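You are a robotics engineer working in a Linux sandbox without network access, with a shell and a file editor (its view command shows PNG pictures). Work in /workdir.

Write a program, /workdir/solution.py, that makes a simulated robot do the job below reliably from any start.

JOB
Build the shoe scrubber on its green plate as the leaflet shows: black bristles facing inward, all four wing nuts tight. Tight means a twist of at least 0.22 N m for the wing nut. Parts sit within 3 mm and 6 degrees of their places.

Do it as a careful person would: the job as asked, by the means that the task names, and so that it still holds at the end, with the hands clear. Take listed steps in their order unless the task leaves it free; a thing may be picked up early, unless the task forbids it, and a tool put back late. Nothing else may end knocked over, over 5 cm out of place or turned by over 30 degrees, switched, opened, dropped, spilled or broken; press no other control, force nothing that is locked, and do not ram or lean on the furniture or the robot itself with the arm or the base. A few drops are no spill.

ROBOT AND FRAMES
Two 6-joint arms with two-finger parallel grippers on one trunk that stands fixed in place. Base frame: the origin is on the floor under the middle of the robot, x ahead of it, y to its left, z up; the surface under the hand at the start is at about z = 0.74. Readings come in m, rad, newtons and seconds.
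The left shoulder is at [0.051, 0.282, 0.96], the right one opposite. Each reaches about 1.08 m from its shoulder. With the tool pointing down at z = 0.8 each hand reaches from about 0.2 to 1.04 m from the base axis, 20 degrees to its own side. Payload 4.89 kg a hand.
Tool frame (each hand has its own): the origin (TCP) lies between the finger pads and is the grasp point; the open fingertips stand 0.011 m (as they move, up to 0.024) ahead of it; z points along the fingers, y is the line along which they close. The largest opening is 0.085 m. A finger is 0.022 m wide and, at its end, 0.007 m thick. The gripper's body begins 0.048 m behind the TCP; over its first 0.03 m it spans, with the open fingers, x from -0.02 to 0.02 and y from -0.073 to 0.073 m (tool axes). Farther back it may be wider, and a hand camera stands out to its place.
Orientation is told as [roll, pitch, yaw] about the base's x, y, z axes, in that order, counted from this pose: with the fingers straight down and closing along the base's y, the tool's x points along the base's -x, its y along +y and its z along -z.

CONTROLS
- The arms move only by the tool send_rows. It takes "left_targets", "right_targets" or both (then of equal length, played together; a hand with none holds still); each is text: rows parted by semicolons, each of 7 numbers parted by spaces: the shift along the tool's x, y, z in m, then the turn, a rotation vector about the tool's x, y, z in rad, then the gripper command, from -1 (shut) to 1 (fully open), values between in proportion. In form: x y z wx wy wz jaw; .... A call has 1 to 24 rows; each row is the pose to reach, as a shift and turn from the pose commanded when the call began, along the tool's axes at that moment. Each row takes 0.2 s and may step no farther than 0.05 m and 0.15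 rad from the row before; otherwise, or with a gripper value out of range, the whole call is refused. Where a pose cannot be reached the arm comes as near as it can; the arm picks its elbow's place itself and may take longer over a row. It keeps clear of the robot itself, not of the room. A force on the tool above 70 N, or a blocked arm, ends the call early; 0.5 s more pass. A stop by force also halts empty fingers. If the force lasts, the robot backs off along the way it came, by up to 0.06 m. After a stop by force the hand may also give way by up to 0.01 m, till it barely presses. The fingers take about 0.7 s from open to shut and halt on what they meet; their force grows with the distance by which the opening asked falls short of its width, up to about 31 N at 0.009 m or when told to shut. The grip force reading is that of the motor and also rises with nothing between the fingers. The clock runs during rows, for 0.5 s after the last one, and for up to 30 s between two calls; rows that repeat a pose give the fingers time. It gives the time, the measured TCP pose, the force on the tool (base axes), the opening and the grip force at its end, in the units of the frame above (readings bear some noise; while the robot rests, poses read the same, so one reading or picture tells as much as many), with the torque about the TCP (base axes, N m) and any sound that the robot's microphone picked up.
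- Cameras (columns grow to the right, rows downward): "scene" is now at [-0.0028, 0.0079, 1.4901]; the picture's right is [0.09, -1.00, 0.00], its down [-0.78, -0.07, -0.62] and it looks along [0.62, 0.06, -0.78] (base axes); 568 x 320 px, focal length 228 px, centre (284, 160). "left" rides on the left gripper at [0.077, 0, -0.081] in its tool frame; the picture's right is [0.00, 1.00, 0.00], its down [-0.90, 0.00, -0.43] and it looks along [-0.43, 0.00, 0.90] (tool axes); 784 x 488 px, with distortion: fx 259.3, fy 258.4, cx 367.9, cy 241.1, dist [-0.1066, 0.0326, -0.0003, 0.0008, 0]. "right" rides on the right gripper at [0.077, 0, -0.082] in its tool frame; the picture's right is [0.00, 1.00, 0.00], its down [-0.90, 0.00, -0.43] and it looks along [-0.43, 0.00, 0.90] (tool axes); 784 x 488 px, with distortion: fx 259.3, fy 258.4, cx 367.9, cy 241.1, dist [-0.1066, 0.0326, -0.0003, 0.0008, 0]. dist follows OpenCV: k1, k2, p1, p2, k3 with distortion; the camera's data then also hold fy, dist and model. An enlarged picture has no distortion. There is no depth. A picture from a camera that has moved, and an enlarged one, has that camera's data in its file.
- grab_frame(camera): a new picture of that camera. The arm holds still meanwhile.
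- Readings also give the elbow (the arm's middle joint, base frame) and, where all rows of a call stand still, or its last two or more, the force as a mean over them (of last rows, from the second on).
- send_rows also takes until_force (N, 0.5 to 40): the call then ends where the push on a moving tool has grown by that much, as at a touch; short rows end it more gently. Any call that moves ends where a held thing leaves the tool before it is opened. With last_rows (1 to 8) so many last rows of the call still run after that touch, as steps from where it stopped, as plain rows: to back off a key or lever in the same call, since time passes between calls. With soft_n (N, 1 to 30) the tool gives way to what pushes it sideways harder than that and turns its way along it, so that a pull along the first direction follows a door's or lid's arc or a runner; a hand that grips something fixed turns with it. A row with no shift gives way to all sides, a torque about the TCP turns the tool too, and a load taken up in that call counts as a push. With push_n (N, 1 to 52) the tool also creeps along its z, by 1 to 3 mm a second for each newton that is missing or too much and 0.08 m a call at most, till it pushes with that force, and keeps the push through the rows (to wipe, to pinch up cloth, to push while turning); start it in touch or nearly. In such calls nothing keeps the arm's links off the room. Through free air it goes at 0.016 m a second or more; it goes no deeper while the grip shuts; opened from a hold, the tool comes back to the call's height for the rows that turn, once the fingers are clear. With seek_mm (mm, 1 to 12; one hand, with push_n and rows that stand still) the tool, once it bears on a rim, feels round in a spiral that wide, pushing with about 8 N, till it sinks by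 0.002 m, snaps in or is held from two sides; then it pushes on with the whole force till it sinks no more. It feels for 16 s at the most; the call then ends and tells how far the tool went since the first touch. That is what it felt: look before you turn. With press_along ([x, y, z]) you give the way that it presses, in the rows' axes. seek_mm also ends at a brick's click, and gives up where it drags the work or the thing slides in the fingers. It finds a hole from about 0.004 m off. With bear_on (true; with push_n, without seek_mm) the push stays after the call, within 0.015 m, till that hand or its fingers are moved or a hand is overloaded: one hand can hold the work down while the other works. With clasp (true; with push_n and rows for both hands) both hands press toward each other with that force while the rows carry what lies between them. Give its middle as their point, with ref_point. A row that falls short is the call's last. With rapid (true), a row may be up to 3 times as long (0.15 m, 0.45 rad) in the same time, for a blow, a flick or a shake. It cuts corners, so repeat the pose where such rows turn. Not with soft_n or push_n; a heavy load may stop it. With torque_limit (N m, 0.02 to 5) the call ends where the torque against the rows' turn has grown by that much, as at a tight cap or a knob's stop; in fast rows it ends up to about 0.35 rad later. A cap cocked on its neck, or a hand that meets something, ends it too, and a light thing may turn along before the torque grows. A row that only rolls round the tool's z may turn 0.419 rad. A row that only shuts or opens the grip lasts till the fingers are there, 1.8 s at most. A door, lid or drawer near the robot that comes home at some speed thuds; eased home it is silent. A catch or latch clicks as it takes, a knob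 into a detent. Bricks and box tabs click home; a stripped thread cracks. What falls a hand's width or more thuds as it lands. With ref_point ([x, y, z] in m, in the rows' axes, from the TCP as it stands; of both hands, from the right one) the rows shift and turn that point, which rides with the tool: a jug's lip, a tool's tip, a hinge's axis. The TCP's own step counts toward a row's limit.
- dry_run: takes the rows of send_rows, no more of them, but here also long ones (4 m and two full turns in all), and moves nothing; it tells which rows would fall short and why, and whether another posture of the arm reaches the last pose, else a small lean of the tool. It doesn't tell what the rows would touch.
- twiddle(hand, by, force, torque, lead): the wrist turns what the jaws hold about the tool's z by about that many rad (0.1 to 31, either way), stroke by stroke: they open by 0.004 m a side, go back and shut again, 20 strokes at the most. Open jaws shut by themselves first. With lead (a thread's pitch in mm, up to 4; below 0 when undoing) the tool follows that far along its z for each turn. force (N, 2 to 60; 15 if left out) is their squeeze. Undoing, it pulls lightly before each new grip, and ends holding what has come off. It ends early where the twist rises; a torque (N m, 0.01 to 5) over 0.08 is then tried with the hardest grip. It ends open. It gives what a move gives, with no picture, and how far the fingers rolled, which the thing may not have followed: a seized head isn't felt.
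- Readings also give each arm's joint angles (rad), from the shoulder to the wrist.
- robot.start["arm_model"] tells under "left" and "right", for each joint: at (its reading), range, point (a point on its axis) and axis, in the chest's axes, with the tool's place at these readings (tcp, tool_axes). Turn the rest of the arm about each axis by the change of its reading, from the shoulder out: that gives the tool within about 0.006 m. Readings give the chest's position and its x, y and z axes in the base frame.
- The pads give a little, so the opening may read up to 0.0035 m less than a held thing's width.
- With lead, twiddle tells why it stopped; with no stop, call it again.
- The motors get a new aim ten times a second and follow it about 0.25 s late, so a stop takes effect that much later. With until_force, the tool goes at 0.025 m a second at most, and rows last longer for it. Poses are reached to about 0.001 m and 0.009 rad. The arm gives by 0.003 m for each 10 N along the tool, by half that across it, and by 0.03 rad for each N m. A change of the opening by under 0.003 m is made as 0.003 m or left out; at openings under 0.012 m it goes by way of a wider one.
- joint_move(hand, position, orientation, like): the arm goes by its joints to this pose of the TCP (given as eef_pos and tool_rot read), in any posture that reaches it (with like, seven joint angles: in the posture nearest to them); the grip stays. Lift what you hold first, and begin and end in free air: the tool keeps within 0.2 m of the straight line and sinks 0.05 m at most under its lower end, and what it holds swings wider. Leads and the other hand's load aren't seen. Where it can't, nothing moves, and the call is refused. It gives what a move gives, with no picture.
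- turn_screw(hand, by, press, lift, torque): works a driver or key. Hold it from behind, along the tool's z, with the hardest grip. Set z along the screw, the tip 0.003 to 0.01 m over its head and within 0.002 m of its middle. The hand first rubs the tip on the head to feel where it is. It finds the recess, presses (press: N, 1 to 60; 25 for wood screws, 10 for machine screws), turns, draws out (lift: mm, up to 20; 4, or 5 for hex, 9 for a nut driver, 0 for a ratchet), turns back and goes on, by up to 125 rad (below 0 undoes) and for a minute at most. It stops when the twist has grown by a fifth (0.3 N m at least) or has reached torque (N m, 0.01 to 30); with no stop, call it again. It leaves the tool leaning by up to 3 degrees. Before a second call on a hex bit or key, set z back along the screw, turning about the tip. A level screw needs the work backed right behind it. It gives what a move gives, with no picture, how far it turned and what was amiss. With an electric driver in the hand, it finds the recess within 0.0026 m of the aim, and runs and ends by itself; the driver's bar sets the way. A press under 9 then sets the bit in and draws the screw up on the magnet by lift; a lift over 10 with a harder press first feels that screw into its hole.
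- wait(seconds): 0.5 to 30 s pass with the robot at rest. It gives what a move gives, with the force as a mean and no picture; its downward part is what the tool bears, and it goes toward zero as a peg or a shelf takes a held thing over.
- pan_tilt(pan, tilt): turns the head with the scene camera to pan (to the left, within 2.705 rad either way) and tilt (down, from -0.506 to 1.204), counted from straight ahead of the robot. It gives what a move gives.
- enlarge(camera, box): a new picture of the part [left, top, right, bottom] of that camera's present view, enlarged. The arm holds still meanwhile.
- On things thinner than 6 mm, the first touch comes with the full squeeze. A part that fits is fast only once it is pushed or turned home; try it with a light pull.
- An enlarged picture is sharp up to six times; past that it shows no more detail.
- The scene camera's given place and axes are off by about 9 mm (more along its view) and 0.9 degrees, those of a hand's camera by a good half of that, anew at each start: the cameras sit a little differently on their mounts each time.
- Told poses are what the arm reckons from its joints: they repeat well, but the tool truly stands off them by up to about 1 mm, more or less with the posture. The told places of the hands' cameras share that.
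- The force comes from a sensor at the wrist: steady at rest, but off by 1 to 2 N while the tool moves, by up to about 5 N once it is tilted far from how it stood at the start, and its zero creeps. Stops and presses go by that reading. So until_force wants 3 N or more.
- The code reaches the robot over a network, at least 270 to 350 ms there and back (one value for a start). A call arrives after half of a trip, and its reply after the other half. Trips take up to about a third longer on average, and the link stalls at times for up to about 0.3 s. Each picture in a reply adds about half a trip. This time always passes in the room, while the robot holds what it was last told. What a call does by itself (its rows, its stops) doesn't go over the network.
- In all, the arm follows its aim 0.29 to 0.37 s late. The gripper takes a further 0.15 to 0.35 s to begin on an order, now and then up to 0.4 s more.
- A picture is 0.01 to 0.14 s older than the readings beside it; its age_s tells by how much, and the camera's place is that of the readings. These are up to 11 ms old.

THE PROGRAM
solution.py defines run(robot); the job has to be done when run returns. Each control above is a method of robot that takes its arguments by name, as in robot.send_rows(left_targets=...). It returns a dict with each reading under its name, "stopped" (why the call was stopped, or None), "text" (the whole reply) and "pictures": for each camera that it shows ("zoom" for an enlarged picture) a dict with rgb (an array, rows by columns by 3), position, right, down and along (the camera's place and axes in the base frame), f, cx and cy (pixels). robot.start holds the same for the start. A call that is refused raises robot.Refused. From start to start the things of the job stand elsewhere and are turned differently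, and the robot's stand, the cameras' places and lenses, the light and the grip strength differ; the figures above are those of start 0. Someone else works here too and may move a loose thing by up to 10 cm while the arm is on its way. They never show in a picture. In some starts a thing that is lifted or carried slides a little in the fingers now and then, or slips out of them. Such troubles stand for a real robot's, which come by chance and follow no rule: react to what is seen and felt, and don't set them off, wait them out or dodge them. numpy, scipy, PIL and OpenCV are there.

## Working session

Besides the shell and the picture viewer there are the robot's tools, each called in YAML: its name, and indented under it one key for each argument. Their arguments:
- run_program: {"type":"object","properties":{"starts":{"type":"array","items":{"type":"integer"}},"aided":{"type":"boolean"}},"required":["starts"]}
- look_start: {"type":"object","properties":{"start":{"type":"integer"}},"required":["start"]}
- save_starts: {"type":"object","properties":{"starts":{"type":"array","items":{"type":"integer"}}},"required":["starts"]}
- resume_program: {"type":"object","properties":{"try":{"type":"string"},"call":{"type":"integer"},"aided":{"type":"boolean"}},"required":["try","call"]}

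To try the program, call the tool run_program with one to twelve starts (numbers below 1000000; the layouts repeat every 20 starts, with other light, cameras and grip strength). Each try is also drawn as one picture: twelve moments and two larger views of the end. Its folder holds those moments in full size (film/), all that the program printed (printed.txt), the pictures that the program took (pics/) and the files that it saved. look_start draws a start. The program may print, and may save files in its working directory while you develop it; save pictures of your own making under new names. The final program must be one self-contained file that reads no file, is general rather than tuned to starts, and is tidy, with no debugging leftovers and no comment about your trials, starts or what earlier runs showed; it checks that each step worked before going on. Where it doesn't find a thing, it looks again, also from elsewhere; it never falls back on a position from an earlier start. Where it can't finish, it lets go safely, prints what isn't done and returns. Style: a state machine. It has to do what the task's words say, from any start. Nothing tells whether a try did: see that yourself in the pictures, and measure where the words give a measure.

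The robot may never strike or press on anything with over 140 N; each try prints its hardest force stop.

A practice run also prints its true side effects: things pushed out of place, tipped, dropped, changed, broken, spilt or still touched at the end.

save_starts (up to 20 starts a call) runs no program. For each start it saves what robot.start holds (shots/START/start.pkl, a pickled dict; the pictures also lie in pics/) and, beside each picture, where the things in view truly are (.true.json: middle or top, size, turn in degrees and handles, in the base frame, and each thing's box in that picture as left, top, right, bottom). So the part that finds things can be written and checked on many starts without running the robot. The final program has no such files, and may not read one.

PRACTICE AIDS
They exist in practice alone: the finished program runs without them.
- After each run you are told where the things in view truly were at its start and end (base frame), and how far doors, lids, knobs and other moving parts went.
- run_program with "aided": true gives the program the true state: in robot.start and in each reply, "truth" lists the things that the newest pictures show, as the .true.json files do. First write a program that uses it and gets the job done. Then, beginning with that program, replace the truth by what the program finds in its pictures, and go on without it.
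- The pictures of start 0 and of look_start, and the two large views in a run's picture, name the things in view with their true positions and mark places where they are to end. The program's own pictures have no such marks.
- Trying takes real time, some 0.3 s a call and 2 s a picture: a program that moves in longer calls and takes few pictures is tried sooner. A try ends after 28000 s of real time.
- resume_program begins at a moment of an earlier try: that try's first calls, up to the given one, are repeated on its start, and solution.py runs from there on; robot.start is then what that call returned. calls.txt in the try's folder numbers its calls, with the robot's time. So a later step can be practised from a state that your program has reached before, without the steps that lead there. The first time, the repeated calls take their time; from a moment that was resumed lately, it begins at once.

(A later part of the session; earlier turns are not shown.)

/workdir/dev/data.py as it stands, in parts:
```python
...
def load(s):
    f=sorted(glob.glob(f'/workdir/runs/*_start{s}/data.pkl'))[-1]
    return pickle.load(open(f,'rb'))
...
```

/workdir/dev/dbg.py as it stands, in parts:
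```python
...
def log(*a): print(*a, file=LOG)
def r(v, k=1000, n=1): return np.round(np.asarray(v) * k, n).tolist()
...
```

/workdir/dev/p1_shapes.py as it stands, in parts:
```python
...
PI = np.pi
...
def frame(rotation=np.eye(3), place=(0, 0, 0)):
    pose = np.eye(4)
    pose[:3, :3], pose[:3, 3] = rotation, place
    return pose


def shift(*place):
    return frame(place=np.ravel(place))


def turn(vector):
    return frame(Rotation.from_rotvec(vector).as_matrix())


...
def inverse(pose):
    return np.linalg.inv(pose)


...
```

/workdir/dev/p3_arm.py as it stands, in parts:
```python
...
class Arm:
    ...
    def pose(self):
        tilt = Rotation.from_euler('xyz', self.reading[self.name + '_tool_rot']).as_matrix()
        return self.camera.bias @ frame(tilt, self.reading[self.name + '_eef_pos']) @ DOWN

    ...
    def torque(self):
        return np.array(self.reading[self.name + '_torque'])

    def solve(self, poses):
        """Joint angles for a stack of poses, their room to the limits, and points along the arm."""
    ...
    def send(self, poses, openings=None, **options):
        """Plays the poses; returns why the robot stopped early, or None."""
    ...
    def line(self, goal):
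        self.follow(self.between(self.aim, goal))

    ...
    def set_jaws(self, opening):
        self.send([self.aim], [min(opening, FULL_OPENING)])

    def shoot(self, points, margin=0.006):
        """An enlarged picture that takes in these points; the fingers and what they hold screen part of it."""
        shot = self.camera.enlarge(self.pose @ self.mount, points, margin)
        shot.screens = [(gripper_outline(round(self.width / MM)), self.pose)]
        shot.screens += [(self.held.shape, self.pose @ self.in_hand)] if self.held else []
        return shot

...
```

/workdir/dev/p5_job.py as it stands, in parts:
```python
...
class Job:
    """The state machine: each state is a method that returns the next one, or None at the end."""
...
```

```bash
cd /workdir/dev; cat p5_job.py
```

```text
# ---------------------------------------------------------------- the job

CALIBRATION_VIEWS = [(0, -0.15, 0), (0, -0.15, 1.4), (-0.4, -0.1, 0), (0, -0.55, 0), (0, -0.15, -1.4), (0.25, -0.25, 0)]
SURVEY_VIEWS = [(-0.38, 0.12), (-0.11, 0.12), (-0.11, 0.36), (-0.38, 0.36)]
SURVEY_NUDGES = [(0, 0), (-0.05, 0.05), (0.06, -0.04), (0.02, 0.1)]
SEARCH_ORDER = ('side brush', 'red brush', 'wing nut', 'sleeve', 'scraper bar')
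THREAD_LEAD = 1.25 * MM
NOTHING = 1.5 * MM      # shut jaws that read less hold nothing
MOST_TROUBLES, MOST_PICKS = 30, 70


class Job:
    """The state machine: each state is a method that returns the next one, or None at the end."""

    def __init__(self, robot):
        self.robot = robot
        self.arms = [Arm(robot, 'left'), Arm(robot, 'right')]
        self.head = Camera(robot, 'scene')
        self.steps = leaflet_steps()
        self.seats = [seat for step in self.steps for seat in step]
        self.bench = self.plate = self.overview = None
        self.arm = self.thing = self.grip = self.lean = self.seat = self.goal = None
        self.uncalibrated = list(self.arms)
        self.surveys = self.troubles = self.picks = 0
        self.regrip = False

    def run(self):
        state = self.locate
        while state:
            try:
                state = state()
            except (Trouble, self.robot.Refused) as trouble:
                print('%s: %s' % (state.__name__, trouble))
                self.troubles += 1
                state = self.recover if self.troubles <= MOST_TROUBLES and self.picks <= MOST_PICKS else self.finish

    # ------------------------------------------------------------ what is known

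    @property
    def open_seats(self):
        """The empty seats of the leaflet's first unfinished step."""
        return next((seats for step in self.steps if (seats := [seat for seat in step if not seat.done])), [])

    def loose(self, kind):
        return [thing for thing in self.bench.things
                if thing.kind == kind and all(thing is not seat.thing for seat in self.seats)]

    def others(self, thing):
        return [other for other in self.bench.things if other is not thing]

    def move_plate(self, pose):
        change = pose @ inverse(self.plate.pose)
        for thing in [self.plate] + [seat.thing for seat in self.seats if seat.thing]:
            thing.pose = change @ thing.pose

    def plate_screens(self):
        return screens_of([seat.thing for seat in self.seats if seat.thing])

    def measure_held(self, arm):
        """Finds how the part sits in the hand; tells whether the picture made that clear."""
        shape, pose, axes = arm.held.shape, arm.pose @ arm.in_hand, arm.pose @ shift(arm.grip.point)
        shot = arm.shoot(apply(pose, shape.corners), 0.012)
        shot.screens.pop()
        doubt = (0.001, 0.001, 0.004, 0.03, 0.1, 0.02)
        best, share = fit(shape, pose, [shot], doubt, axes)
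        if share < 0.7:
            for down, along, swing in grid([0, 0.005, 0.01, 0.015], [0, 0.006, -0.006], [0, 0.12, -0.12]):
                start = shift(along * axes[:3, 0] - down * Z) @ about(axes[:3, 3], swing * axes[:3, 1]) @ pose
                found = fit(shape, start, [shot], (0.003, *doubt[1:]), axes)
                best, share = found if found[1] > share + 0.03 else (best, share)
        if share > 0.45:
            arm.in_hand = inverse(arm.pose) @ best
        return share > 0.45

    # ------------------------------------------------------------ plans

    def outlets(self, arm, kind):
        """Where a hand can take a part of this kind: (price, state, poses of the part), the cheapest first."""
        shape, seats = SHAPES[kind], [seat for seat in self.open_seats if seat.kind == kind]
        found = [(0, self.insert, [pose for seat in seats for pose in seat.poses(self.plate.pose)])]
        places = self.bench.free_places(3)
        if kind not in SMALL:
            middle = shift(*places[0][:2], TABLE + 0.17) @ turn(arm.side * PI / 4 * X)
            found.append((26, self.hand_over, [middle @ same for same in ALIKE[kind]]))
        for k, rest in enumerate(RESTS[kind]):
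            yaws = np.arange(12) * PI / 6 if k == 0 else np.array([0, PI]) + PI / 2 * (kind in SMALL)
            poses = np.array([resting(kind, turn(yaw * Z) @ rest, place, TABLE) for place in places for yaw in yaws])
            found.append((60 + 8 * k if k else 24, self.set_down, poses[self.bench.bare_under(shape, poses)]))
        return sorted((outlet for outlet in found if len(outlet[2])), key=lambda outlet: outlet[0])

    def onward(self, arm, kind, grip, in_hand, outlets, limit=np.inf):
        """The cheapest way on for a part in this grip: price, state and the part's pose."""
        best = limit, None, None
        for price, state, poses in outlets:
            if price < best[0] and state != (self.hand_over if grip in GRIPS[kind] else self.insert):
                prices = price + self.bench.rate(arm, np.array(poses) @ inverse(in_hand), grip.width)
                best = (prices.min(), state, poses[prices.argmin()]) if prices.min() < best[0] else best
        return best if best[1] else (np.inf, None, None)

    def best_pick(self, thing):
        """The cheapest way to take up a part and bring it on: price, arm, grip, the part's like pose and a lean."""
        kind, options = thing.kind, []
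        leans = [0] if kind in SMALL else [0, 0.15, -0.15, 0.3, -0.3]
        ways = [(same, lean) for same in ALIKE[kind] for lean in leans]
        for grip in GRIPS[kind] + SPARE_GRIPS[kind]:
            tilted = {lean: grip.pose @ about(grip.point, lean * X) for lean in leans}
            poses = np.array([thing.pose @ same @ tilted[lean] for same, lean in ways])
            for arm in self.arms:
                prices = self.bench.rate(arm, poses, grip.width, thing) + [50 * abs(lean) for _, lean in ways]
                options.append((grip.price + prices.min(), arm, grip, *ways[prices.argmin()]))
        outlets = {arm: self.outlets(arm, kind) for arm in self.arms}
        best = (np.inf,)
        for price, arm, grip, same, lean in sorted(options, key=lambda option: option[0]):
            if price < best[0]:
                price += self.onward(arm, kind, grip, inverse(grip.pose), outlets[arm], best[0] - price)[0]
                best = (price, arm, grip, thing.pose @ same, lean) if price < best[0] else best
        return best

    # ------------------------------------------------------------ states: getting to know the bench

    def locate(self):
        """Finds the plate and the room with the head's camera."""
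        for arm in self.arms:
            arm.line(arm.park)
        for pan in (0, 0.5, -0.5):
            self.robot.pan_tilt(pan=pan + 0.03 * self.troubles, tilt=0.9)
            self.overview = Shot(self.robot.grab_frame(camera='scene')['pictures']['scene'], self.head)
            patch = green_patch(self.overview, TABLE + PLATE_TOP * MM)
            if patch and 0.17 < patch[1].min() and patch[1].max() < 0.33:
                self.plate = Thing('plate', shift(*patch[0], TABLE) @ turn(patch[2] * Z))
                self.head.learn_table(self.overview, self.plate.pose)
                self.bench = Bench(self.arms, Room([self.overview], self.plate.pose), self.plate)
                self.uncalibrated = list(self.arms)
                return self.calibrate
        raise Trouble('the green plate is not in sight')

    def calibrate(self):
        """Finds a hand camera's true place from six views of the plate, and ties its frame to the plate."""
        arm, shots, plate = self.uncalibrated[0], [], self.plate.pose
        arm.camera.fix, arm.camera.bias = np.eye(4), np.eye(4)
        for roll, pitch, yaw in CALIBRATION_VIEWS:
            rotation = turn((roll * arm.side, pitch, 0)) @ turn(yaw * arm.side * Z) @ DOWN
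            if not self.bench.view_from(arm, plate[:3, 3] + 0.04 * Z, 0.29, rotation, 0.12):
                continue
            if not shots:
                plate = rough_plate(arm.shoot(plate[:3, 3] + grid([-0.15, 0.15], [-0.15, 0.15], [0]), 0))
            shots.append(arm.shoot(apply(plate, MARKS), 0.018))
        plate, misfit = calibrate(arm.camera, shots, plate) if len(shots) > 3 else (plate, np.inf)
        if misfit > 0.7 * MM:
            raise Trouble('the views of the plate do not agree')
        if arm is self.arms[0]:
            self.head.bias = shift(*(plate[:2, 3] - self.plate.pose[:2, 3]), 0) @ self.head.bias
            self.plate.pose = frame(plate[:3, :3], (*plate[:2, 3], TABLE))
        if np.linalg.norm((self.plate.pose - plate)[:2, 3]) > 0.005:
            raise Trouble('the hands see the plate in different places')
        arm.camera.bias = shift((self.plate.pose - plate)[:3, 3])
        self.uncalibrated.pop(0)
        return self.calibrate if self.uncalibrated else self.survey

    def survey(self):
        """Looks over the whole table, each time from other places, and finds what is not yet built in."""
        bench, shots = self.bench, []
        nudge = SURVEY_NUDGES[self.surveys % len(SURVEY_NUDGES)]
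        self.surveys += 1
        for arm in self.arms:
            for ahead, aside in np.add(SURVEY_VIEWS, nudge):
                target = np.array([bench.room.foot + ahead, self.plate.pose[1, 3] + arm.side * aside, TABLE])
                if bench.view_from(arm, target, 0.4, DOWN, 0.12):
                    shots.append(arm.shoot(target + grid([-0.17, 0.19], [-0.22, 0.22], [0]), 0))
                    if arm.camera.table_colour is None:
                        arm.camera.learn_table(shots[-1], self.plate.pose)
        if self.surveys == 1:
            bench.room = Room([*shots, self.overview], self.plate.pose)
        self.find_plate(shots)
        known = [self.plate, *find_boards('tray', shots), *(seat.thing for seat in self.seats if seat.thing)]
        for kind in SEARCH_ORDER:
            wanted = (sum(seat.kind == kind and not seat.thing for seat in self.seats)
                      - sum(arm.held.kind == kind for arm in self.arms if arm.held))
            known += find(kind, shots, known, bench.room.holds, wanted) if wanted else []
        bench.things = known
        return self.carry if self.arm and self.arm.held else self.choose

    def find_plate(self, shots):
        doubt = (0.002, 0.002, 1e-5, 1e-5, 1e-5, 0.01)
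        pose, share = fit(self.plate.shape, self.plate.pose, shots, doubt, screens=self.plate_screens())
        if share < 0.4:
            plates = find_boards('plate', shots)
            if not plates:
                raise Trouble('the plate is not to be seen')
            pose = min((plates[0].pose @ same for same in HALF_TURNS), key=lambda new: gap(new, pose)[1])
        self.move_plate(pose)

    # ------------------------------------------------------------ states: fetching a part

    def choose(self):
        """Takes on the part for the leaflet's next step that is easiest to get at."""
        if not self.open_seats:
            return self.finish
        kind = self.open_seats[0].kind
        things = self.loose(kind)
        plans = [(self.best_pick(thing), thing) for thing in ([self.thing] if self.thing in things else things)]
        plan, self.thing = min(plans, key=lambda pair: pair[0][0], default=((np.inf,), None))
        if np.isinf(plan[0]):
            raise Trouble('no %s is %s' % (kind, 'in reach' if things else 'in sight'))
        self.arm = plan[1]
        return self.inspect

    def inspect(self):
        """Looks at the part closely from two sides, and plans the grip."""
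        arm, thing, shots = self.arm, self.thing, []
        for yaw in (-0.8, 0.8):
            if self.bench.view_from(arm, thing.middle, 0.17 + thing.shape.radius, turn(yaw * Z) @ DOWN, 0.4):
                shots.append(arm.shoot(thing.corners, 0.03))
        pose, quality = examine(thing, shots, self.others(thing))
        if quality < 0.5:
            raise Trouble('the %s is not where it was' % thing.kind)
        thing.pose = pose
        plan = self.best_pick(thing)
        if np.isinf(plan[0]):
            raise Trouble('there is no room to grip the %s' % thing.kind)
        self.arm, self.grip, thing.pose, self.lean = plan[1:]
        return self.pick

    def pick(self):
        """Checks from just above that the part is still there, then takes it."""
        arm, thing, grip, bench = self.arm, self.thing, self.grip, self.bench
        self.picks += 1
        if self.picks > MOST_PICKS:
            raise Trouble('too many picks')
        hold = grip.pose @ about(grip.point, self.lean * X)
        up = upward(thing.pose @ hold)
        above = shift(0.05 * up) @ thing.pose @ hold
        opening = bench.opening_for(thing.pose @ hold, grip.width + 0.02 * abs(self.lean), thing)
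        wide = np.isfinite(bench.hand_price(above[None], FULL_OPENING, 0, None)[0])
        arm.set_jaws(FULL_OPENING if wide else opening)
        bench.travel(arm, above)
        pose, quality = settle(thing.kind, thing.pose, [arm.shoot(thing.corners, 0.01)],
                               screens_of(self.others(thing)), (0.0015, 0.0015, 0.0004, 0.01, 0.01, 0.02))
        if quality < 0.45 or gap(pose, thing.pose)[0] > 0.004:
            raise Trouble('the %s has moved' % thing.kind)
        thing.pose, tool = pose, pose @ hold
        arm.set_jaws(opening)
        if arm.feel(shift(0.04 * up) @ tool, tool) and (arm.pose - tool)[2, 3] > 0.002:
            raise Trouble('the fingers met something on the way to the %s' % thing.kind)
        self.take(arm, thing, grip, self.lean)
        bench.things.remove(thing)
        self.regrip = False
        if arm.feel(shift(0.015 * Z) @ arm.aim, force=12):
            raise Trouble('the %s does not come free' % thing.kind)
        return self.carry

    def take(self, arm, thing, grip, lean=0.0):
        """Shuts the jaws on a part, which centres it and turns it flat to the pads."""
        arm.set_jaws(0)
        if not max(grip.width - 0.005, 0.4 * grip.width) < arm.width < grip.width + 0.003:
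            arm.set_jaws(grip.width + SLACKS[-2])
            raise Trouble('the jaws did not shut on the %s as they should' % thing.kind)
        off = apply(inverse(arm.pose) @ thing.pose @ grip.pose, grip.point) - grip.point
        arm.held, arm.grip, arm.in_hand = thing, grip, shift(off * (1, 0, 1)) @ inverse(grip.pose)

    def carry(self):
        """Decides where the part in the hand goes."""
        arm, kind = self.arm, self.arm.held.kind
        outlets = [outlet for outlet in self.outlets(arm, kind) if not self.regrip or outlet[1] == self.set_down]
        _, state, self.goal = self.onward(arm, kind, arm.grip, arm.in_hand, outlets)
        if not state:
            raise Trouble('there is no place for the %s' % kind)
        return state

    def let_go(self, arm):
        """Opens the jaws as far as there is room and draws the hand up."""
        thing = arm.held
        thing.pose = arm.pose @ arm.in_hand
        arm.set_jaws(self.bench.opening_for(arm.pose, arm.grip.width))
        arm.held = None
        self.bench.things.append(thing)
        arm.line(shift(0.04 * upward(arm.pose)) @ arm.aim)

    def set_down(self):
        """Puts the part on the bare table, to be taken anew."""
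        arm = self.arm
        self.bench.travel(arm, overhead(arm, self.goal @ inverse(arm.in_hand)))
        self.measure_held(arm)
        tool = self.goal @ inverse(arm.in_hand)
        arm.line(at_height(tool, arm.aim[2, 3] - 0.01))
        if not arm.feel(shift(-0.012 * Z) @ tool) or (arm.pose - tool)[2, 3] > 0.03:
            raise Trouble('the %s did not meet the table' % arm.held.kind)
        self.let_go(arm)
        return self.choose

    def hand_over(self):
        """The other hand takes a tipped part by its upright grip."""
        giver, thing, bench = self.arm, self.arm.held, self.bench
        taker = bench.other(giver)
        bench.travel(giver, self.goal @ inverse(giver.in_hand))
        self.regrip = True
        self.measure_held(giver)
        thing.pose, outlets = giver.pose @ giver.in_hand, self.outlets(taker, thing.kind)
        options = [(grip.price + bench.rate(taker, (pose @ grip.pose)[None], grip.width)[0]
                    + self.onward(taker, thing.kind, grip, inverse(grip.pose), outlets)[0], grip, pose)
                   for grip in GRIPS[thing.kind] for pose in [thing.pose @ same for same in ALIKE[thing.kind]]
                   if np.linalg.norm(apply(pose @ grip.pose, grip.point) - apply(giver.pose, giver.grip.point)) > 0.07]
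        price, grip, thing.pose = min(options, key=lambda option: option[0], default=(np.inf, None, thing.pose))
        if np.isinf(price):
            raise Trouble('the other hand cannot take the %s' % thing.kind)
        bench.travel(taker, thing.pose @ grip.pose @ shift(-0.06 * Z), alone=False)
        taker.set_jaws(FULL_OPENING)
        thing.pose, quality = settle(thing.kind, thing.pose, [taker.shoot(thing.corners, 0.01)],
                                     [(gripper_outline(round(giver.width / MM)), giver.pose)], (0.0015,) * 3 + (0.02,) * 3)
        if quality < 0.4:
            raise Trouble('the other hand does not see the %s' % thing.kind)
        taker.set_jaws(grip.width + SLACKS[0])
        if taker.feel(thing.pose @ grip.pose @ shift(-0.04 * Z), thing.pose @ grip.pose):
            raise Trouble('the other hand met something')
        self.take(taker, thing, grip)
        giver.set_jaws(giver.grip.width + SLACKS[0])
        giver.held, self.arm, self.regrip = None, taker, False
        giver.line(giver.aim @ shift(-0.06 * Z))
        bench.park(giver)
        return self.carry

    # ------------------------------------------------------------ states: building in

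    def sight(self, arm):
        """From just over the seat, measures the part in the hand and the plate with the same camera."""
        plate, goal = self.plate, self.goal
        inward = goal[:3, 1] * np.copysign(0.03, goal[:3, 1] @ (plate.pose - goal)[:3, 3])
        self.bench.travel(arm, overhead(arm, shift(inward * (arm.held.kind not in SMALL)) @ goal @ inverse(arm.in_hand)))
        if not self.measure_held(arm):
            self.regrip = True
            raise Trouble('the %s is not made out in the hand' % arm.held.kind)
        wide, screens = arm.shoot(plate.corners), self.plate_screens()
        pose, share = fit(plate.shape, plate.pose, [wide], (0.002, 0.002, 0.0005, 1e-5, 1e-5, 0.01), screens=screens)
        if share < 0.35:
            raise Trouble('the plate is not where it was')
        posts = apply(pose, MARKS)
        away = np.linalg.norm((posts - (goal if arm.held.kind in SMALL else wide.pose)[:3, 3])[:, :2], axis=1)
        post = posts[np.argmin(away + ~wide.sees(posts + 0.2 * MM * Z, screens))]
        pose, _ = fit(plate.shape, pose, [arm.shoot([post, post - 0.012 * Z], 0.008)],
                      (0.0007, 0.0007, 0.0001, 1e-5, 1e-5, 1e-5), screens=screens, reaches=(1, 0.7, 0.5, 0.3, 0.3))
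        self.goal = pose @ inverse(plate.pose) @ goal
        self.move_plate(frame(pose[:3, :3], (*pose[:2, 3], TABLE)))

    def insert(self):
        """Lowers the part over its pins or studs, by feel; where it sticks, lifts it and measures again."""
        arm, kind = self.arm, self.arm.held.kind
        self.seat = seat = min(self.open_seats, key=lambda seat: gap(self.plate.pose @ seat.pose, self.goal)[0])
        allowance = seat.drop - 0.004 if kind == 'wing nut' else 0.003
        for _ in range(3):
            self.sight(arm)
            tool = self.goal @ inverse(arm.in_hand)
            if np.isinf(self.bench.rate(arm, tool[None], arm.grip.width)[0]):
                break
            arm.line(overhead(arm, tool))
            for force in (4, 8):
                touched = arm.feel(shift(-0.004 * Z) @ tool, force=force)
                left = (arm.pose - tool)[2, 3]
                if not allowance < left < seat.drop - 0.006:
                    break
            if touched and left < allowance and kind == 'wing nut' and arm.width > NOTHING:
                return self.tighten
            if (touched and left < allowance) or arm.width < NOTHING or arm.feel(overhead(arm, arm.aim), force=10):
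                self.let_go(arm)
                return self.verify
        self.regrip = True
        raise Trouble('the %s does not go home' % kind)

    def tighten(self):
        raise SystemExit

    def verify(self):
        """Checks in a picture that the part sits as the leaflet shows."""
        arm, thing, seat = self.arm, self.thing, self.seat
        shots = []
        for yaw in (0.8, -0.8):
            if self.bench.view_from(arm, thing.middle, 0.19 + thing.shape.radius, turn(yaw * Z) @ DOWN, 0.4):
                shots.append(arm.shoot(thing.corners, 0.03))
            pose, quality = settle(thing.kind, thing.pose, shots, screens_of(self.others(thing)),
                                   (0.002, 0.002, 0.002, 0.03, 0.03, 0.03))
            if quality > 0.45 and seat.takes(Thing(thing.kind, pose), self.plate.pose):
                thing.pose = min(seat.poses(self.plate.pose), key=lambda home: gap(home, pose)[1])
                seat.thing, seat.done = thing, True
                print('%s built in' % thing.kind)
                return self.choose
        print('the %s is not home' % thing.kind)
        return self.choose

    # ------------------------------------------------------------ states: trouble and the end

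    def recover(self):
        """Brings the hands clear by feel, then looks at everything anew."""
        if self.uncalibrated:
            return self.locate
        for arm in sorted(self.arms, key=lambda arm: bool(arm.held)):
            if arm.width < NOTHING:
                arm.held = None
            if not arm.held and gap(arm.pose, arm.park)[0] > 0.02:
                arm.feel(arm.aim @ shift(-0.03 * Z), force=10)
            if arm.feel(overhead(arm, arm.aim), force=12) and arm.held:
                self.let_go(arm)
        return self.survey

    def finish(self):
        for arm in self.arms:
            self.bench.park(arm)
        missing = [seat.kind for seat in self.seats if not seat.done]
        print('Not done: ' + ', '.join(missing) if missing else 'The shoe scrubber is built.')


def run(robot):
    Job(robot).run()
```

```bash
cd /workdir; cat build.sh; cat dev/dbg.py; ls; ls runs | tail -20; ls runs/015_start2 | head -30
```

```text
#!/bin/bash
# build.sh [final | dev [STOP dict] [resume pickle]]
cd /workdir/dev
cat p1_shapes.py p2_vision.py p2b_find.py p3_arm.py p4_plan.py p4b_bench.py p5_job.py > ../solution.py
if [ "$1" != final ]; then
  echo "STOP = dict($2); RESUME = '$3'" >> ../solution.py; cat dbg.py >> ../solution.py
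  [ -n "$4" ] && cat $4 >> ../solution.py
fi
python -m py_compile ../solution.py


# ======================================================================= development only
import pickle, time, traceback, os
LOG = open('log.txt', 'w', buffering=1)
def log(*a): print(*a, file=LOG)
def r(v, k=1000, n=1): return np.round(np.asarray(v) * k, n).tolist()
class Spy:
    def __init__(s, robot): s.r, s.n, s.truth, s.start, s.Refused, s.clock, s.pics = robot, 0, [], robot.start, robot.Refused, 0, 0
    def __getattr__(s, name):
        def call(**k):
            s.n += 1
            out = getattr(s.r, name)(**k)
            s.truth = out.get('truth') or s.truth; s.clock = out.get('clock', s.clock)
            if name == 'send_rows':
                h = 'left' if 'left_targets' in k else 'right'
                opts = {a: b for a, b in k.items() if 'targets' not in a}
                if set(opts) - {'until_force'} or (out['stopped'] and 'as much as was asked' not in out['stopped']):
                    log('    #%d' % s.n, h[0], opts, 'pos', r(out[h + '_eef_pos']), 'F', out[h + '_ft_force'], 'T', out[h + '_torque'], 'w', r(out[h + '_width']), (out['stopped'] or '')[11:70])
                snd = [l for l in out['text'].split('\n') if 'sound' in l.lower() or 'heard' in l.lower()]
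                if snd: log('    #%d' % s.n, snd)
            return out
        return call
NAMES = {'red brush': 'red bottom brush', 'side brush': 'black side brush', 'sleeve': 'spacer sleeve', 'plate': 'green scrubber plate'}
def vs(kind, pose):
    c = apply(pose, SHAPES[kind].middle)
    T = [t for t in SPY.truth if t['name'] == NAMES.get(kind, kind)]
    out = 'at %s tilt %.0f' % (r(c, 1000, 0), np.degrees(np.arccos(np.clip(pose[2, 2], -1, 1))))
    if T:
        t = min(T, key=lambda t: np.linalg.norm(c - t['centre']))
        out += ' err %s true tilt %d' % (r(c - t['centre']), t['tilt'])
    return out
def wrap(owner, name, after):
    get = (lambda: owner[name]) if isinstance(owner, dict) else (lambda: getattr(owner, name))
    f = get()
    def g(*a, **k):
        out = f(*a, **k); after(out, *a, **k); return out
    g.__name__ = f.__name__
    owner.__setitem__(name, g) if isinstance(owner, dict) else setattr(owner, name, g)
def overlay(tag, shot, items):
    im = cv2.resize(np.uint8(shot.rgb), None, fx=1, fy=1)
    for shape, pose in items:
        p, n, w, _ = outline(shape, pose, shot)
        for q, nn in zip(shot.project(p), n):
            t = np.array([nn[1], -nn[0]]) * 1.5
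            cv2.line(im, tuple(np.int32((q - t) * 16)), tuple(np.int32((q + t) * 16)), (0, 255, 0), 1, cv2.LINE_AA, 4)
    cv2.imwrite('o_%04d_%s.jpg' % (SPY.n, tag), im[..., ::-1])
LAST = {}
wrap(Arm, 'shoot', lambda out, arm, *a, **k: LAST.update(shot=out, shots=(LAST.get('shots', []) + [out])[-8:]))
wrap(globals(), 'calibrate', lambda out, cam, shots, plate: log('  calibrate', len(shots), 'fix', r(twist(cam.fix)), r(twist(out[0])), 'misfit', r(out[1], 1000, 2)))
def _ex(out, thing, shots, known):
    log('  examine', thing.kind, 'q %.2f' % out[1], 'moved', r(gap(thing.pose, out[0])[0]), vs(thing.kind, out[0]))
    if shots: overlay('examine', shots[-1], [(thing.shape, out[0])])
wrap(globals(), 'examine', _ex)
def _se(out, kind, pose, shots, screens, doubt=None):
    if doubt is not None:
        log('  settle', kind, 'q %.2f' % out[1], 'moved', r((out[0] - pose)[:3, 3]), vs(kind, out[0]))
        if shots: overlay('settle', shots[-1], [(SHAPES[kind], out[0])])
wrap(globals(), 'settle', _se)
def _fit(out, shape, pose, shots, doubt, axes=None, screens=(), reaches=None):
    LAST['share'] = out[1]; LAST['best'] = max(LAST.get('best', 0), out[1])
    if shape is SHAPES['plate']:
        log('  plate share %.2f' % out[1], 'moved', r(twist(out[0] @ inverse(pose))[5:]), r((out[0] - pose)[:3, 3]), vs('plate', out[0]))
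        if len(shots) == 1: overlay('plate', shots[0], [(shape, out[0])])
wrap(globals(), 'fit', _fit)
wrap(Arm, 'shoot', lambda *a, **k: LAST.update(best=0))
def _mh(out, job, arm, *a):
    log('  held', out, 'share %.2f' % LAST['best'], 'off', r(twist(arm.in_hand @ arm.grip.pose @ shift(arm.grip.point)) - np.r_[arm.grip.point, 0, 0, 0]), 'w', r(arm.width), vs(arm.held.kind, arm.pose @ arm.in_hand))
    overlay('held', LAST['shot'], [(arm.held.shape, arm.pose @ arm.in_hand)])
wrap(Job, 'measure_held', _mh)
def _bp(out, job, thing):
    log('  plan', thing.kind, r(thing.middle, 1000, 0), 'price %.1f' % out[0], *([out[1].name, 'spare' * (out[2] not in GRIPS[thing.kind]), 'tool z', r((out[3] @ out[2].pose)[:3, 2], 1, 2), 'lean', out[4]] if len(out) > 1 else []))
wrap(Job, 'best_pick', _bp)
def _sv(out, job):
    log('  room', {k: r(v) for k, v in vars(job.bench.room).items()})
    for t in job.bench.things: log('   ', t.kind, 'q %.2f' % getattr(t, 'quality', 0), vs(t.kind, t.pose))
wrap(Job, 'survey', _sv)
_feel = Arm.feel
def feel(arm, *goals, **k):
    a = r(twist(inverse(goals[-1]) @ arm.pose)); out = _feel(arm, *goals, **k); log('  feel from', a, 'to', r(twist(inverse(goals[-1]) @ arm.pose)), out, r(arm.force, 1)); return out
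Arm.feel = feel
wrap(Arm, 'set_jaws', lambda out, arm, o: log('  jaws', r(o), r(arm.width)))
SHARED = list(SHAPES.values()) + [g for d in (GRIPS, SPARE_GRIPS) for v in d.values() for g in v]
INDEX = {id(o): k for k, o in enumerate(SHARED)}
class Out(pickle.Pickler):
    def persistent_id(s, o):
        if o is SPY: return 'robot'
        if isinstance(o, type) and globals().get(o.__name__) is o: return o.__name__
        if isinstance(o, Terrain): return 'none'
        return INDEX.get(id(o))
class In(pickle.Unpickler):
    def persistent_load(s, k): return SPY if k == 'robot' else None if k == 'none' else globals()[k] if isinstance(k, str) else SHARED[k]
def entered(name):
    f = getattr(Job, name)
    def g(job):
        log('%s #%d t=%.0f cpu=%.0f' % (name, SPY.n, SPY.clock, time.process_time()))
        if name in SAVE:
            for a in job.arms: a.reading = {k: v for k, v in a.reading.items() if k not in ('pictures', 'truth')}
            keep, job.overview = job.overview, job.overview if job.surveys == 0 else None
            for a in job.arms + [job]:
                c = a.head if a is job else a.camera
                c.lens = dict(c.lens, rgb=np.broadcast_to(np.uint8(0), c.lens['rgb'].shape[:2] + (0,)))
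            Out(open('s_%04d_%s.pkl' % (SPY.n, name), 'wb')).dump(job); job.overview = keep
        if name in STOP:
            STOP[name] -= 1
            if STOP[name] < 0: raise SystemExit
        try: return f(job)
        except (Trouble, SPY.Refused) as t: log('  TROUBLE', t); raise
    g.__name__ = name; setattr(Job, name, g)
SAVE = ('survey', 'choose', 'tighten', 'hand_over', 'insert', 'recover')
for _n in 'locate calibrate survey choose inspect pick carry set_down hand_over insert tighten verify recover finish'.split(): entered(_n)
def run(robot):
    global SPY
    SPY = Spy(robot)
    try:
        if RESUME:
            job = In(open(RESUME, 'rb')).load(); SPY.n = int(os.path.basename(RESUME).split('_')[1])
            if job.bench: job.bench.mapped = None, None
            first = getattr(job, RESUME.split('_', 3)[-1][:-4])
            def locate(): del job.locate; return first
            job.locate = locate
        else: job = Job(SPY)
        job.run()
    except SystemExit: pass
    except Exception: log(traceback.format_exc()); print(traceback.format_exc()[-600:])
__pycache__
build.sh
dev
lay.py
pics
runs
shots
solution.py
start0
009_start10
009_start12
009_start2
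009_start3
009_start4
009_start5
009_start6
009_start9
010_start6
011_start5
012_start0
013_start0
014_start0
014_start1
015_start0
015_start1
015_start12
015_start2
015_start5
015_start7
calls.txt
film
film.png
log.txt
o_0055_examine.jpg
o_0059_settle.jpg
o_0065_held.jpg
o_0066_plate.jpg
o_0067_plate.jpg
o_0072_held.jpg
o_0073_plate.jpg
o_0074_plate.jpg
o_0081_settle.jpg
o_0085_examine.jpg
o_0089_settle.jpg
o_0095_held.jpg
o_0096_plate.jpg
o_0097_plate.jpg
o_0104_settle.jpg
o_0108_examine.jpg
o_0112_settle.jpg
o_0118_held.jpg
o_0119_plate.jpg
o_0120_plate.jpg
o_0127_settle.jpg
o_0131_examine.jpg
o_0135_settle.jpg
o_0141_held.jpg
o_0142_plate.jpg
o_0143_plate.jpg
```

```bash
cd /workdir/runs; tail -30 015_start2/log.txt | cut -c1-220; tail -5 015_start2/calls.txt | cut -c1-250; head -3 015_start2/calls.txt | cut -c1-200; ls 015_start2/*.pkl | tail -3; grep -n "push_n" 0*/calls.txt | cut -c1-260 | head -20
```

```text
  feel from [-0.2, 0.9, -74.9, -0.3, 2.0, -2.7] to [0.2, -0.1, -4.3, -2.3, -0.0, -0.7] True [0.7, 0.1, 1.7]
  jaws 72.8 73.1
verify #345 t=812 cpu=60
  jaws 85.2 85.1
  settle side brush q 0.93 moved [1.2, -0.6, -0.6] at [771.0, 70.0, 807.0] tilt 1 err [0.9, -1.1, -0.3] true tilt 1
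choose #348 t=818 cpu=61
  plan wing nut [554.0, -129.0, 748.0] price 37.5 right spare tool z [0.13, -0.56, -0.82] lean 0
  plan wing nut [629.0, -313.0, 759.0] price 8.0 right  tool z [0.0, -0.0, -1.0] lean 0
  plan wing nut [619.0, -240.0, 757.0] price 29.9 right spare tool z [0.59, -0.39, -0.71] lean 0
  plan wing nut [553.0, -316.0, 747.0] price 30.0 right spare tool z [0.39, -0.59, -0.71] lean 0
inspect #348 t=818 cpu=63
  feel from [0.4, -0.3, -19.7, -2.0, 2.0, 1.0] to [0.4, 0.0, 0.1, -2.0, 2.0, 1.0] False [0.9, -0.3, 0.6]
  feel from [0.4, 0.8, -19.9, -4.0, -0.0, 2.0] to [-0.3, 0.5, -0.2, -4.0, -0.0, 2.0] False [0.8, 0.0, 0.9]
  examine wing nut q 0.95 moved 0.8 at [630.0, -313.0, 760.0] tilt 0 err [-0.4, -0.4, -0.0] true tilt 0
  plan wing nut [630.0, -313.0, 760.0] price 7.9 right  tool z [0.0, 0.0, -1.0] lean 0
pick #354 t=834 cpu=65
  jaws 85.2 85.1
  feel from [0.0, 0.1, -47.1, 4.0, -2.0, -3.7] to [-0.4, 0.2, -0.3, 4.0, -2.0, -3.7] False [1.0, -0.1, 0.9]
  settle wing nut q 0.94 moved [-0.1, -0.1, 0.0] at [629.0, -313.0, 760.0] tilt 0 err [-0.5, -0.5, -0.0] true tilt 0
  jaws 35.4 35.3
  feel from [-0.4, 0.2, -50.3, 2.9, -2.3, 4.0] to [0.1, -0.5, 0.4, 2.9, -2.3, 4.0] False [1.4, 0.1, 0.7]
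  jaws 0 16.0
  feel from [0.1, -0.1, 15.2, 1.0, -0.8, 1.4] to [0.3, -0.2, 0.4, 1.0, -0.8, 1.4] False [1.2, -0.1, -0.1]
carry #362 t=853 cpu=65
insert #362 t=853 cpu=66
  held True share 0.98 off [0.0, -0.2, -0.3, 4.8, 1.3, -3.6] w 16.0 at [601.0, -21.0, 874.0] tilt 0 err [-0.2, -1.1, 0.2] true tilt 0
  plate share 0.74 moved [2.9] [1.0, -0.6, -0.0] at [692.0, 66.0, 788.0] tilt 0 err [0.6, -1.2, -1.3] true tilt 0
  plate share 0.90 moved [0.0] [-0.2, -0.1, -0.0] at [691.0, 66.0, 788.0] tilt 0 err [0.5, -1.3, -1.3] true tilt 0
  feel from [0.0, -0.6, -45.5, 1.8, 5.3, -4.6] to [0.6, -0.2, -11.9, -0.2, -1.7, 4.4] True [0.1, -0.4, 1.1]
tighten #368 t=863 cpu=66
364 857.5 s enlarge
365 858.0 s enlarge
366 858.6 s enlarge
367 860.1 s send_rows
368 863.0 s send_rows
1 3.0 s send_rows
2 6.1 s send_rows
3 7.5 s pan_tilt
015_start2/s_0348_choose.pkl
015_start2/s_0362_insert.pkl
015_start2/s_0368_tighten.pkl
```

```bash
cd /workdir; python - <<'E'
import pickle
s=pickle.load(open('shots/0/start.pkl','rb'))
print(s['arm_model']['left']['range'], s['arm_model']['right']['range'])
E
cat > dev/x_tight.py <<'E'

def tighten(self):
    arm = self.arm
    axis = arm.pose
    def show(tag):
        nut = min([t for t in SPY.truth if t['name'] == 'wing nut'], key=lambda t: np.linalg.norm(np.array(t['centre']) - arm.pose[:3, 3]), default=None)
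        log('  ', tag, 'off', r((arm.pose - axis)[:3, 3]), 'spin %.2f' % (-arm.side * arm.solve(arm.pose[None])[0][0, 5]), 'F', r(arm.force, 1), 'T', r(arm.torque, 1, 3), 'w', r(arm.width), 't %.1f' % SPY.clock, (arm.reading['stopped'] or '')[:90])
    def look():
        arm.shoot([arm.pose[:3, 3]], 0.03)
        nut = min([t for t in SPY.truth if t['name'] == 'wing nut'], key=lambda t: np.linalg.norm(np.array(t['centre']) - arm.pose[:3, 3]), default=None)
        log('   nut', nut, [(t['centre'], t.get('turn')) for t in SPY.truth if 'plate' in t['name']])
    show('start'); look()
    for k in range(20):
        spin = -arm.side * arm.solve(arm.aim[None])[0][0, 5]
        n = int((PI / 2 - spin) / 0.2) + 1
        stop = arm.send([arm.aim @ turn(a * Z) for a in np.linspace(0, PI / 2 - spin, n + 1)[1:]], push_n=4, torque_limit=0.1)
        arm.aim = arm.pose
        show('turned')
        if k == 0: log(arm.reading['text'])
        if stop: break
        arm.set_jaws(0.05)
        back = shift(*(axis - arm.aim)[:2, 3], 0) @ arm.aim
        arm.send([back])
        arm.send([arm.aim @ turn(-a * Z) for a in np.linspace(0, PI, 9)[1:]])
        arm.set_jaws(0)
        show('regripped')
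        if k % 3 == 0: look()
    log(arm.reading['text']); look()
    for k in range(6):
        stop = arm.send([arm.aim @ turn(a * Z) for a in np.linspace(0, 0.06, 4)[1:]] )
        show('more')
        if abs(arm.torque[2]) > 0.33: break
    look()
    arm.set_jaws(0.05); show('open')
    arm.held = None
    arm.line(shift(0.04 * Z) @ arm.aim); look()
    raise SystemExit
Job.tighten = tighten
E
./build.sh dev "" /workdir/runs/015_start2/s_0368_tighten.pkl x_tight.py
```

```text
[[-2.96706, 2.96706], [-1.65806, 1.95477], [0.0, 0.0], [0.03491, 2.86234], [-1.15192, 4.76475], [-2.96706, 2.96706], [-3.05433, 3.05433]] [[-2.96706, 2.96706], [-1.65806, 1.95477], [0.0, 0.0], [0.03491, 2.86234], [-1.15192, 4.76475], [-2.96706, 2.96706], [-3.05433, 3.05433]]
```

resume_program:
  try: "015_start2"
  call: 368
  aided: true

```text
start 2: the program ran to its end; ended at 923 s after 29 calls; force stops 0; side effects: none; picture: runs/016_start2/film.png
truly, at the start (base frame, m): green scrubber plate middle [0.691, 0.067, 0.789], turned 3.0 degrees; red bottom brush middle [0.772, 0.232, 0.769], turned -90.0 degrees; red bottom brush middle [0.772, 0.296, 0.769], turned -90.0 degrees; red bottom brush middle [0.772, 0.36, 0.769], turned -90.0 degrees; scraper bar middle [0.831, 0.442, 0.766], turned 179.0 degrees; black side brush middle [0.772, -0.13, 0.764], turned -90.0 degrees; scraper bar middle [0.797, -0.338, 0.766], turned -158.0 degrees; black side brush middle [0.85, -0.222, 0.764], turned -106.0 degrees; spacer sleeve middle [0.483, 0.243, 0.755], turned 23.0 degrees; spacer sleeve middle [0.558, 0.273, 0.755], turned 150.0 degrees; spacer sleeve middle [0.571, 0.409, 0.749], turned 96.0 degrees; spacer sleeve middle [0.605, 0.335, 0.764],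 turned -160.0 degrees; wing nut middle [0.554, -0.128, 0.748], turned -166.0 degrees; wing nut middle [0.554, -0.316, 0.748], turned -145.0 degrees; wing nut middle [0.619, -0.24, 0.757], turned -125.0 degrees; wing nut middle [0.63, -0.313, 0.76], turned 0.0 degrees
truly, at the end (base frame, m): green scrubber plate middle [0.691, 0.067, 0.789], turned 3.0 degrees; red bottom brush middle [0.741, 0.069, 0.77], turned -177.0 degrees; red bottom brush middle [0.69, 0.067, 0.77], turned -177.0 degrees; red bottom brush middle [0.641, 0.064, 0.77], turned -177.0 degrees; scraper bar middle [0.686, 0.15, 0.775], turned -177.0 degrees; black side brush middle [0.77, 0.071, 0.807], turned -177.0 degrees; scraper bar middle [0.695, -0.016, 0.775], turned -177.0 degrees; black side brush middle [0.612, 0.063, 0.807], turned 3.0 degrees; spacer sleeve middle [0.603, -0.021, 0.777], turned -4.0 degrees; spacer sleeve middle [0.78, 0.155, 0.777], turned 143.0 degrees; spacer sleeve middle [0.788, -0.01, 0.777], turned 117.0 degrees; spacer sleeve middle [0.594, 0.145, 0.777], turned -171.0 degrees; wing nut middle [0.554, -0.128, 0.748], turned -166.0 degrees; wing nut middle [0.554, -0.316, 0.748], turned -145.0 degrees; wing nut middle [0.617, -0.242, 0.757], turned -125.0 degrees; wing nut middle [0.603, -0.021, 0.838], turned 172.0 degrees
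```

```bash
cd /workdir; cat runs/016_start2/log.txt | cut -c1-420
```

```text
   start off [0.0, 0.0, 0.0] spin 0.13 F [0.1, -0.4, 1.1] T [-0.02, 0.02, -0.06] w 16.0 t 0.0 stopped in row 10 (right hand): the force on the tool changed by as much as was asked; the
   nut {'name': 'wing nut', 'centre': [0.603, -0.021, 0.84], 'size': [0.039, 0.016, 0.022], 'yaw': 19.0, 'tilt': 0, 'foot_top_z': [0.829, 0.851]} [([0.691, 0.067, 0.789], None)]
    #370 r {'push_n': 4, 'torque_limit': 0.1} pos [603.1, -22.5, 856.5] F [-3.5, -6.0, 4.0] T [-0.18, 0.15, 0.01] w 16.0 
   turned off [-0.5, -1.3, -0.6] spin 1.57 F [-3.5, -6.0, 4.0] T [-0.18, 0.15, 0.01] w 16.0 t 866.5 
clock: 866.5
left_eef_pos: [0.2793, 0.4095, 1.1017]
left_tool_rot: [0.004, 0.002, -0.004]
left_ft_force: [-0.6, -0.5, -0.7]
left_torque: [0.06, -0.12, 0.0]
left_width: 0.0384
left_grasp_force: 0.0
left_joint angles: [-0.604, -0.806, 0.0, 2.147, 1.34, 1.574, -0.607]
left_elbow: [-0.1891, 0.2401, 1.2538]
right_eef_pos: [0.6031, -0.0225, 0.8565]
right_tool_rot: [0.0, 0.004, -1.138]
right_ft_force: [-3.5, -6.0, 4.0]
right_torque: [-0.18, 0.15, 0.01]
right_width: 0.016
right_grasp_force: 43.1
right_joint angles: [0.431, 0.581, 0.0, 1.576, 2.157, 1.567, 1.567]
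right_elbow: [0.2689, -0.3159, 1.3151]
right joints allow a turn about the tool's z of: [1.396, -4.538]
chest position: [-0.0002, 0.0, 0.96]
chest axes: [[1.0, 0.0, 0.0002], [0.0, 1.0, 0.0002], [-0.0002, -0.0002, 1.0]]
head pan, tilt: [0.0, 0.901]
  jaws 50.0 49.6
  jaws 0 16.0
   regripped off [-1.3, 0.8, -1.9] spin -1.58 F [-5.5, -3.3, 0.5] T [-0.07, 0.22, -0.04] w 16.0 t 875.0 
   nut {'name': 'wing nut', 'centre': [0.603, -0.021, 0.84], 'size': [0.039, 0.016, 0.022], 'yaw': -63.0, 'tilt': 0, 'foot_top_z': [0.829, 0.851]} [([0.691, 0.067, 0.789], None)]
    #376 r {'push_n': 4, 'torque_limit': 0.1} pos [603.3, -22.6, 854.4] F [-5.2, -9.5, 4.4] T [-0.26, 0.13, 0.02] w 16.0 
   turned off [-0.3, -1.4, -2.7] spin 1.57 F [-5.2, -9.5, 4.4] T [-0.26, 0.13, 0.02] w 16.0 t 880.5 
  jaws 50.0 49.6
  jaws 0 16.0
   regripped off [-1.8, 2.1, -4.2] spin -1.57 F [-8.1, -4.3, 0.8] T [-0.11, 0.27, -0.05] w 16.0 t 888.5 
    #381 r {'push_n': 4, 'torque_limit': 0.1} pos [603.9, -23.5, 852.3] F [-6.4, -17.5, 4.8] T [-0.37, 0.15, 0.03] w 16.0 
   turned off [0.3, -2.3, -4.8] spin 1.56 F [-6.4, -17.5, 4.8] T [-0.37, 0.15, 0.03] w 16.0 t 894.7 
  jaws 50.0 49.6
  jaws 0 16.0
   regripped off [-2.8, 4.3, -6.5] spin -1.57 F [-10.2, -5.7, 0.8] T [-0.08, 0.25, -0.07] w 16.0 t 903.2 
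    #386 r {'push_n': 4, 'torque_limit': 0.1} pos [607.6, -20.6, 850.0] F [-0.1, -2.3, 0.7] T [0.03, 0.1, -0.06] w 16.0 row 11 (right hand): the torque grew by the amount asked; t
   turned off [4.0, 0.6, -7.1] spin 0.31 F [-0.1, -2.3, 0.7] T [0.03, 0.1, -0.06] w 16.0 t 907.4 stopped in row 11 (right hand): the torque grew by the amount asked; the commanded pose is
clock: 907.4
left_eef_pos: [0.2794, 0.4097, 1.1016]
left_tool_rot: [0.004, 0.002, -0.004]
left_ft_force: [-1.4, -0.1, 0.1]
left_torque: [0.0, -0.23, -0.01]
left_width: 0.0384
left_grasp_force: 0.1
left_joint angles: [-0.604, -0.808, 0.0, 2.147, 1.34, 1.574, -0.607]
left_elbow: [-0.1891, 0.2401, 1.2538]
right_eef_pos: [0.6076, -0.0206, 0.85]
right_tool_rot: [0.0, -0.003, 0.117]
right_ft_force: [-0.1, -2.3, 0.7]
right_torque: [0.03, 0.1, -0.06]
right_width: 0.016
right_grasp_force: 43.1
right_joint angles: [0.431, 0.597, 0.0, 1.569, 2.169, 1.573, 0.314]
right_elbow: [0.2741, -0.3141, 1.312]
right joints allow a turn about the tool's z of: [2.618, -3.316]
chest position: [0.0, 0.0001, 0.96]
chest axes: [[1.0, 0.0001, 0.0], [-0.0001, 1.0, 0.0001], [0.0, -0.0001, 1.0]]
head pan, tilt: [0.0, 0.901]
stopped in row 11 (right hand): the torque grew by the amount asked; the commanded pose is now the measured one
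   nut {'name': 'wing nut', 'centre': [0.603, -0.021, 0.838], 'size': [0.039, 0.016, 0.022], 'yaw': -169.0, 'tilt': 0, 'foot_top_z': [0.828, 0.849]} [([0.691, 0.067, 0.789], None)]
   more off [4.1, 0.4, -7.1] spin 0.37 F [0.4, -3.1, 0.3] T [0.03, 0.1, 0.01] w 16.0 t 909.6 
   more off [4.2, 0.1, -7.1] spin 0.42 F [0.5, -3.1, 0.8] T [-0.01, 0.13, 0.01] w 16.0 t 911.2 
   more off [4.3, -0.4, -7.0] spin 0.48 F [0.3, -3.8, 0.8] T [0.08, 0.07, 0.01] w 16.0 t 912.8 
   more off [4.3, -0.7, -7.0] spin 0.54 F [-0.1, -3.8, 0.4] T [0.02, 0.07, 0.02] w 16.0 t 914.5 
   more off [4.3, -0.9, -7.0] spin 0.60 F [-0.1, -6.4, 0.7] T [-0.01, 0.13, 0.03] w 16.0 t 916.1 
   more off [4.1, -1.2, -7.2] spin 0.66 F [0.1, -6.1, 0.7] T [0.03, 0.13, 0.03] w 16.0 t 917.7 
   nut {'name': 'wing nut', 'centre': [0.603, -0.021, 0.838], 'size': [0.039, 0.016, 0.022], 'yaw': 172.0, 'tilt': 0, 'foot_top_z': [0.828, 0.849]} [([0.691, 0.067, 0.789], None)]
  jaws 50.0 49.6
   open off [4.1, -1.3, -7.2] spin 0.66 F [0.9, -0.1, 0.3] T [-0.01, 0.13, -0.05] w 49.6 t 920.5 
   nut {'name': 'wing nut', 'centre': [0.603, -0.021, 0.838], 'size': [0.039, 0.016, 0.022], 'yaw': 172.0, 'tilt': 0, 'foot_top_z': [0.828, 0.849]} [([0.691, 0.067, 0.789], None)]
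```

```bash
cd /workdir; cat > dev/x_tight.py <<'E'

def tighten(self):
    arm = self.arm
    axis = arm.pose
    def show(tag):
        log('  ', tag, 'off', r((arm.pose - axis)[:3, 3]), 'spin %.2f' % (-arm.side * arm.solve(arm.pose[None])[0][0, 5]), 'F', r(arm.force, 1), 'T', r(arm.torque, 1, 3), 'w', r(arm.width), 't %.1f' % SPY.clock, (arm.reading['stopped'] or '')[:60])
    def look():
        arm.shoot([arm.pose[:3, 3]], 0.03)
        nut = min([t for t in SPY.truth if t['name'] == 'wing nut'], key=lambda t: np.linalg.norm(np.array(t['centre']) - arm.pose[:3, 3]), default=None)
        log('   nut', nut, [(t['centre'], t.get('yaw')) for t in SPY.truth if 'plate' in t['name']])
    show('start'); look()
    place, floor = arm.pose[:3, 3], (self.goal @ inverse(arm.in_hand))[2, 3]
    for k in range(20):
        spin = -arm.side * arm.solve(arm.aim[None])[0][0, 5]
        n = int((PI / 2 - spin) / 0.25) + 1
        stop = arm.send([arm.aim @ turn(a * Z) for a in np.linspace(0, PI / 2 - spin, n + 1)[1:]], push_n=4, torque_limit=0.15)
        show('turned')
        if stop: break
        place = np.r_[(place + arm.pose[:3, 3])[:2] / 2, max(floor, arm.pose[2, 3])]
        arm.set_jaws(0.05)
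        arm.aim = arm.pose
        start = frame(arm.aim[:3, :3], place)
        poses = [start @ turn(-a * Z) for a in np.linspace(0, PI, 9)]
        arm.send(poses + poses[-1:], [0.05] * 9 + [0])
        show('regripped')
        if k % 4 == 0: look()
    look()
    for k in range(14):
        stop = arm.send([arm.aim @ turn(a * Z) for a in np.linspace(0, 0.05, 3)[1:]] )
        show('more')
        if abs(arm.torque[2]) > 0.5: break
    look()
    arm.set_jaws(0.05); show('open')
    arm.held = None
    arm.line(shift(0.04 * Z) @ arm.aim); look()
    raise SystemExit
Job.tighten = tighten
E
./build.sh dev "" /workdir/runs/015_start2/s_0368_tighten.pkl x_tight.py
```

```text
(no output)
```

resume_program:
  try: "015_start2"
  call: 368
  aided: true

```text
start 2: the program ran to its end; ended at 1319 s after 180 calls; force stops 0; side effects: none; picture: runs/017_start2/film.png
truly, at the start (base frame, m): green scrubber plate middle [0.691, 0.067, 0.789], turned 3.0 degrees; red bottom brush middle [0.772, 0.232, 0.769], turned -90.0 degrees; red bottom brush middle [0.772, 0.296, 0.769], turned -90.0 degrees; red bottom brush middle [0.772, 0.36, 0.769], turned -90.0 degrees; scraper bar middle [0.831, 0.442, 0.766], turned 179.0 degrees; black side brush middle [0.772, -0.13, 0.764], turned -90.0 degrees; scraper bar middle [0.797, -0.338, 0.766], turned -158.0 degrees; black side brush middle [0.85, -0.222, 0.764], turned -106.0 degrees; spacer sleeve middle [0.483, 0.243, 0.755], turned 23.0 degrees; spacer sleeve middle [0.558, 0.273, 0.755], turned 150.0 degrees; spacer sleeve middle [0.571, 0.409, 0.749], turned 96.0 degrees; spacer sleeve middle [0.605, 0.335, 0.764], turned -160.0 degrees; wing nut middle [0.554, -0.128, 0.748], turned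 -166.0 degrees; wing nut middle [0.554, -0.316, 0.748], turned -145.0 degrees; wing nut middle [0.619, -0.24, 0.757], turned -125.0 degrees; wing nut middle [0.63, -0.313, 0.76], turned 0.0 degrees
truly, at the end (base frame, m): green scrubber plate middle [0.691, 0.067, 0.789], turned 3.0 degrees; red bottom brush middle [0.741, 0.069, 0.77], turned -177.0 degrees; red bottom brush middle [0.69, 0.067, 0.77], turned -177.0 degrees; red bottom brush middle [0.641, 0.064, 0.77], turned -177.0 degrees; scraper bar middle [0.686, 0.15, 0.775], turned -177.0 degrees; black side brush middle [0.77, 0.071, 0.807], turned -177.0 degrees; scraper bar middle [0.695, -0.016, 0.775], turned -177.0 degrees; black side brush middle [0.612, 0.063, 0.807], turned 3.0 degrees; spacer sleeve middle [0.603, -0.021, 0.777], turned -4.0 degrees; spacer sleeve middle [0.788, -0.01, 0.777], turned 117.0 degrees; spacer sleeve middle [0.594, 0.145, 0.777], turned -171.0 degrees; wing nut middle [0.554, -0.128, 0.748], turned -166.0 degrees; wing nut middle [0.594, 0.145, 0.833], turned -106.0 degrees; wing nut middle [0.617, -0.242, 0.757], turned -125.0 degrees; wing nut middle [0.603, -0.021, 0.833], turned 96.0 degrees; bottom brush board middle [0.742, 0.33, 0.75], turned -90.0 degrees
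tighten: the arm fell short
```

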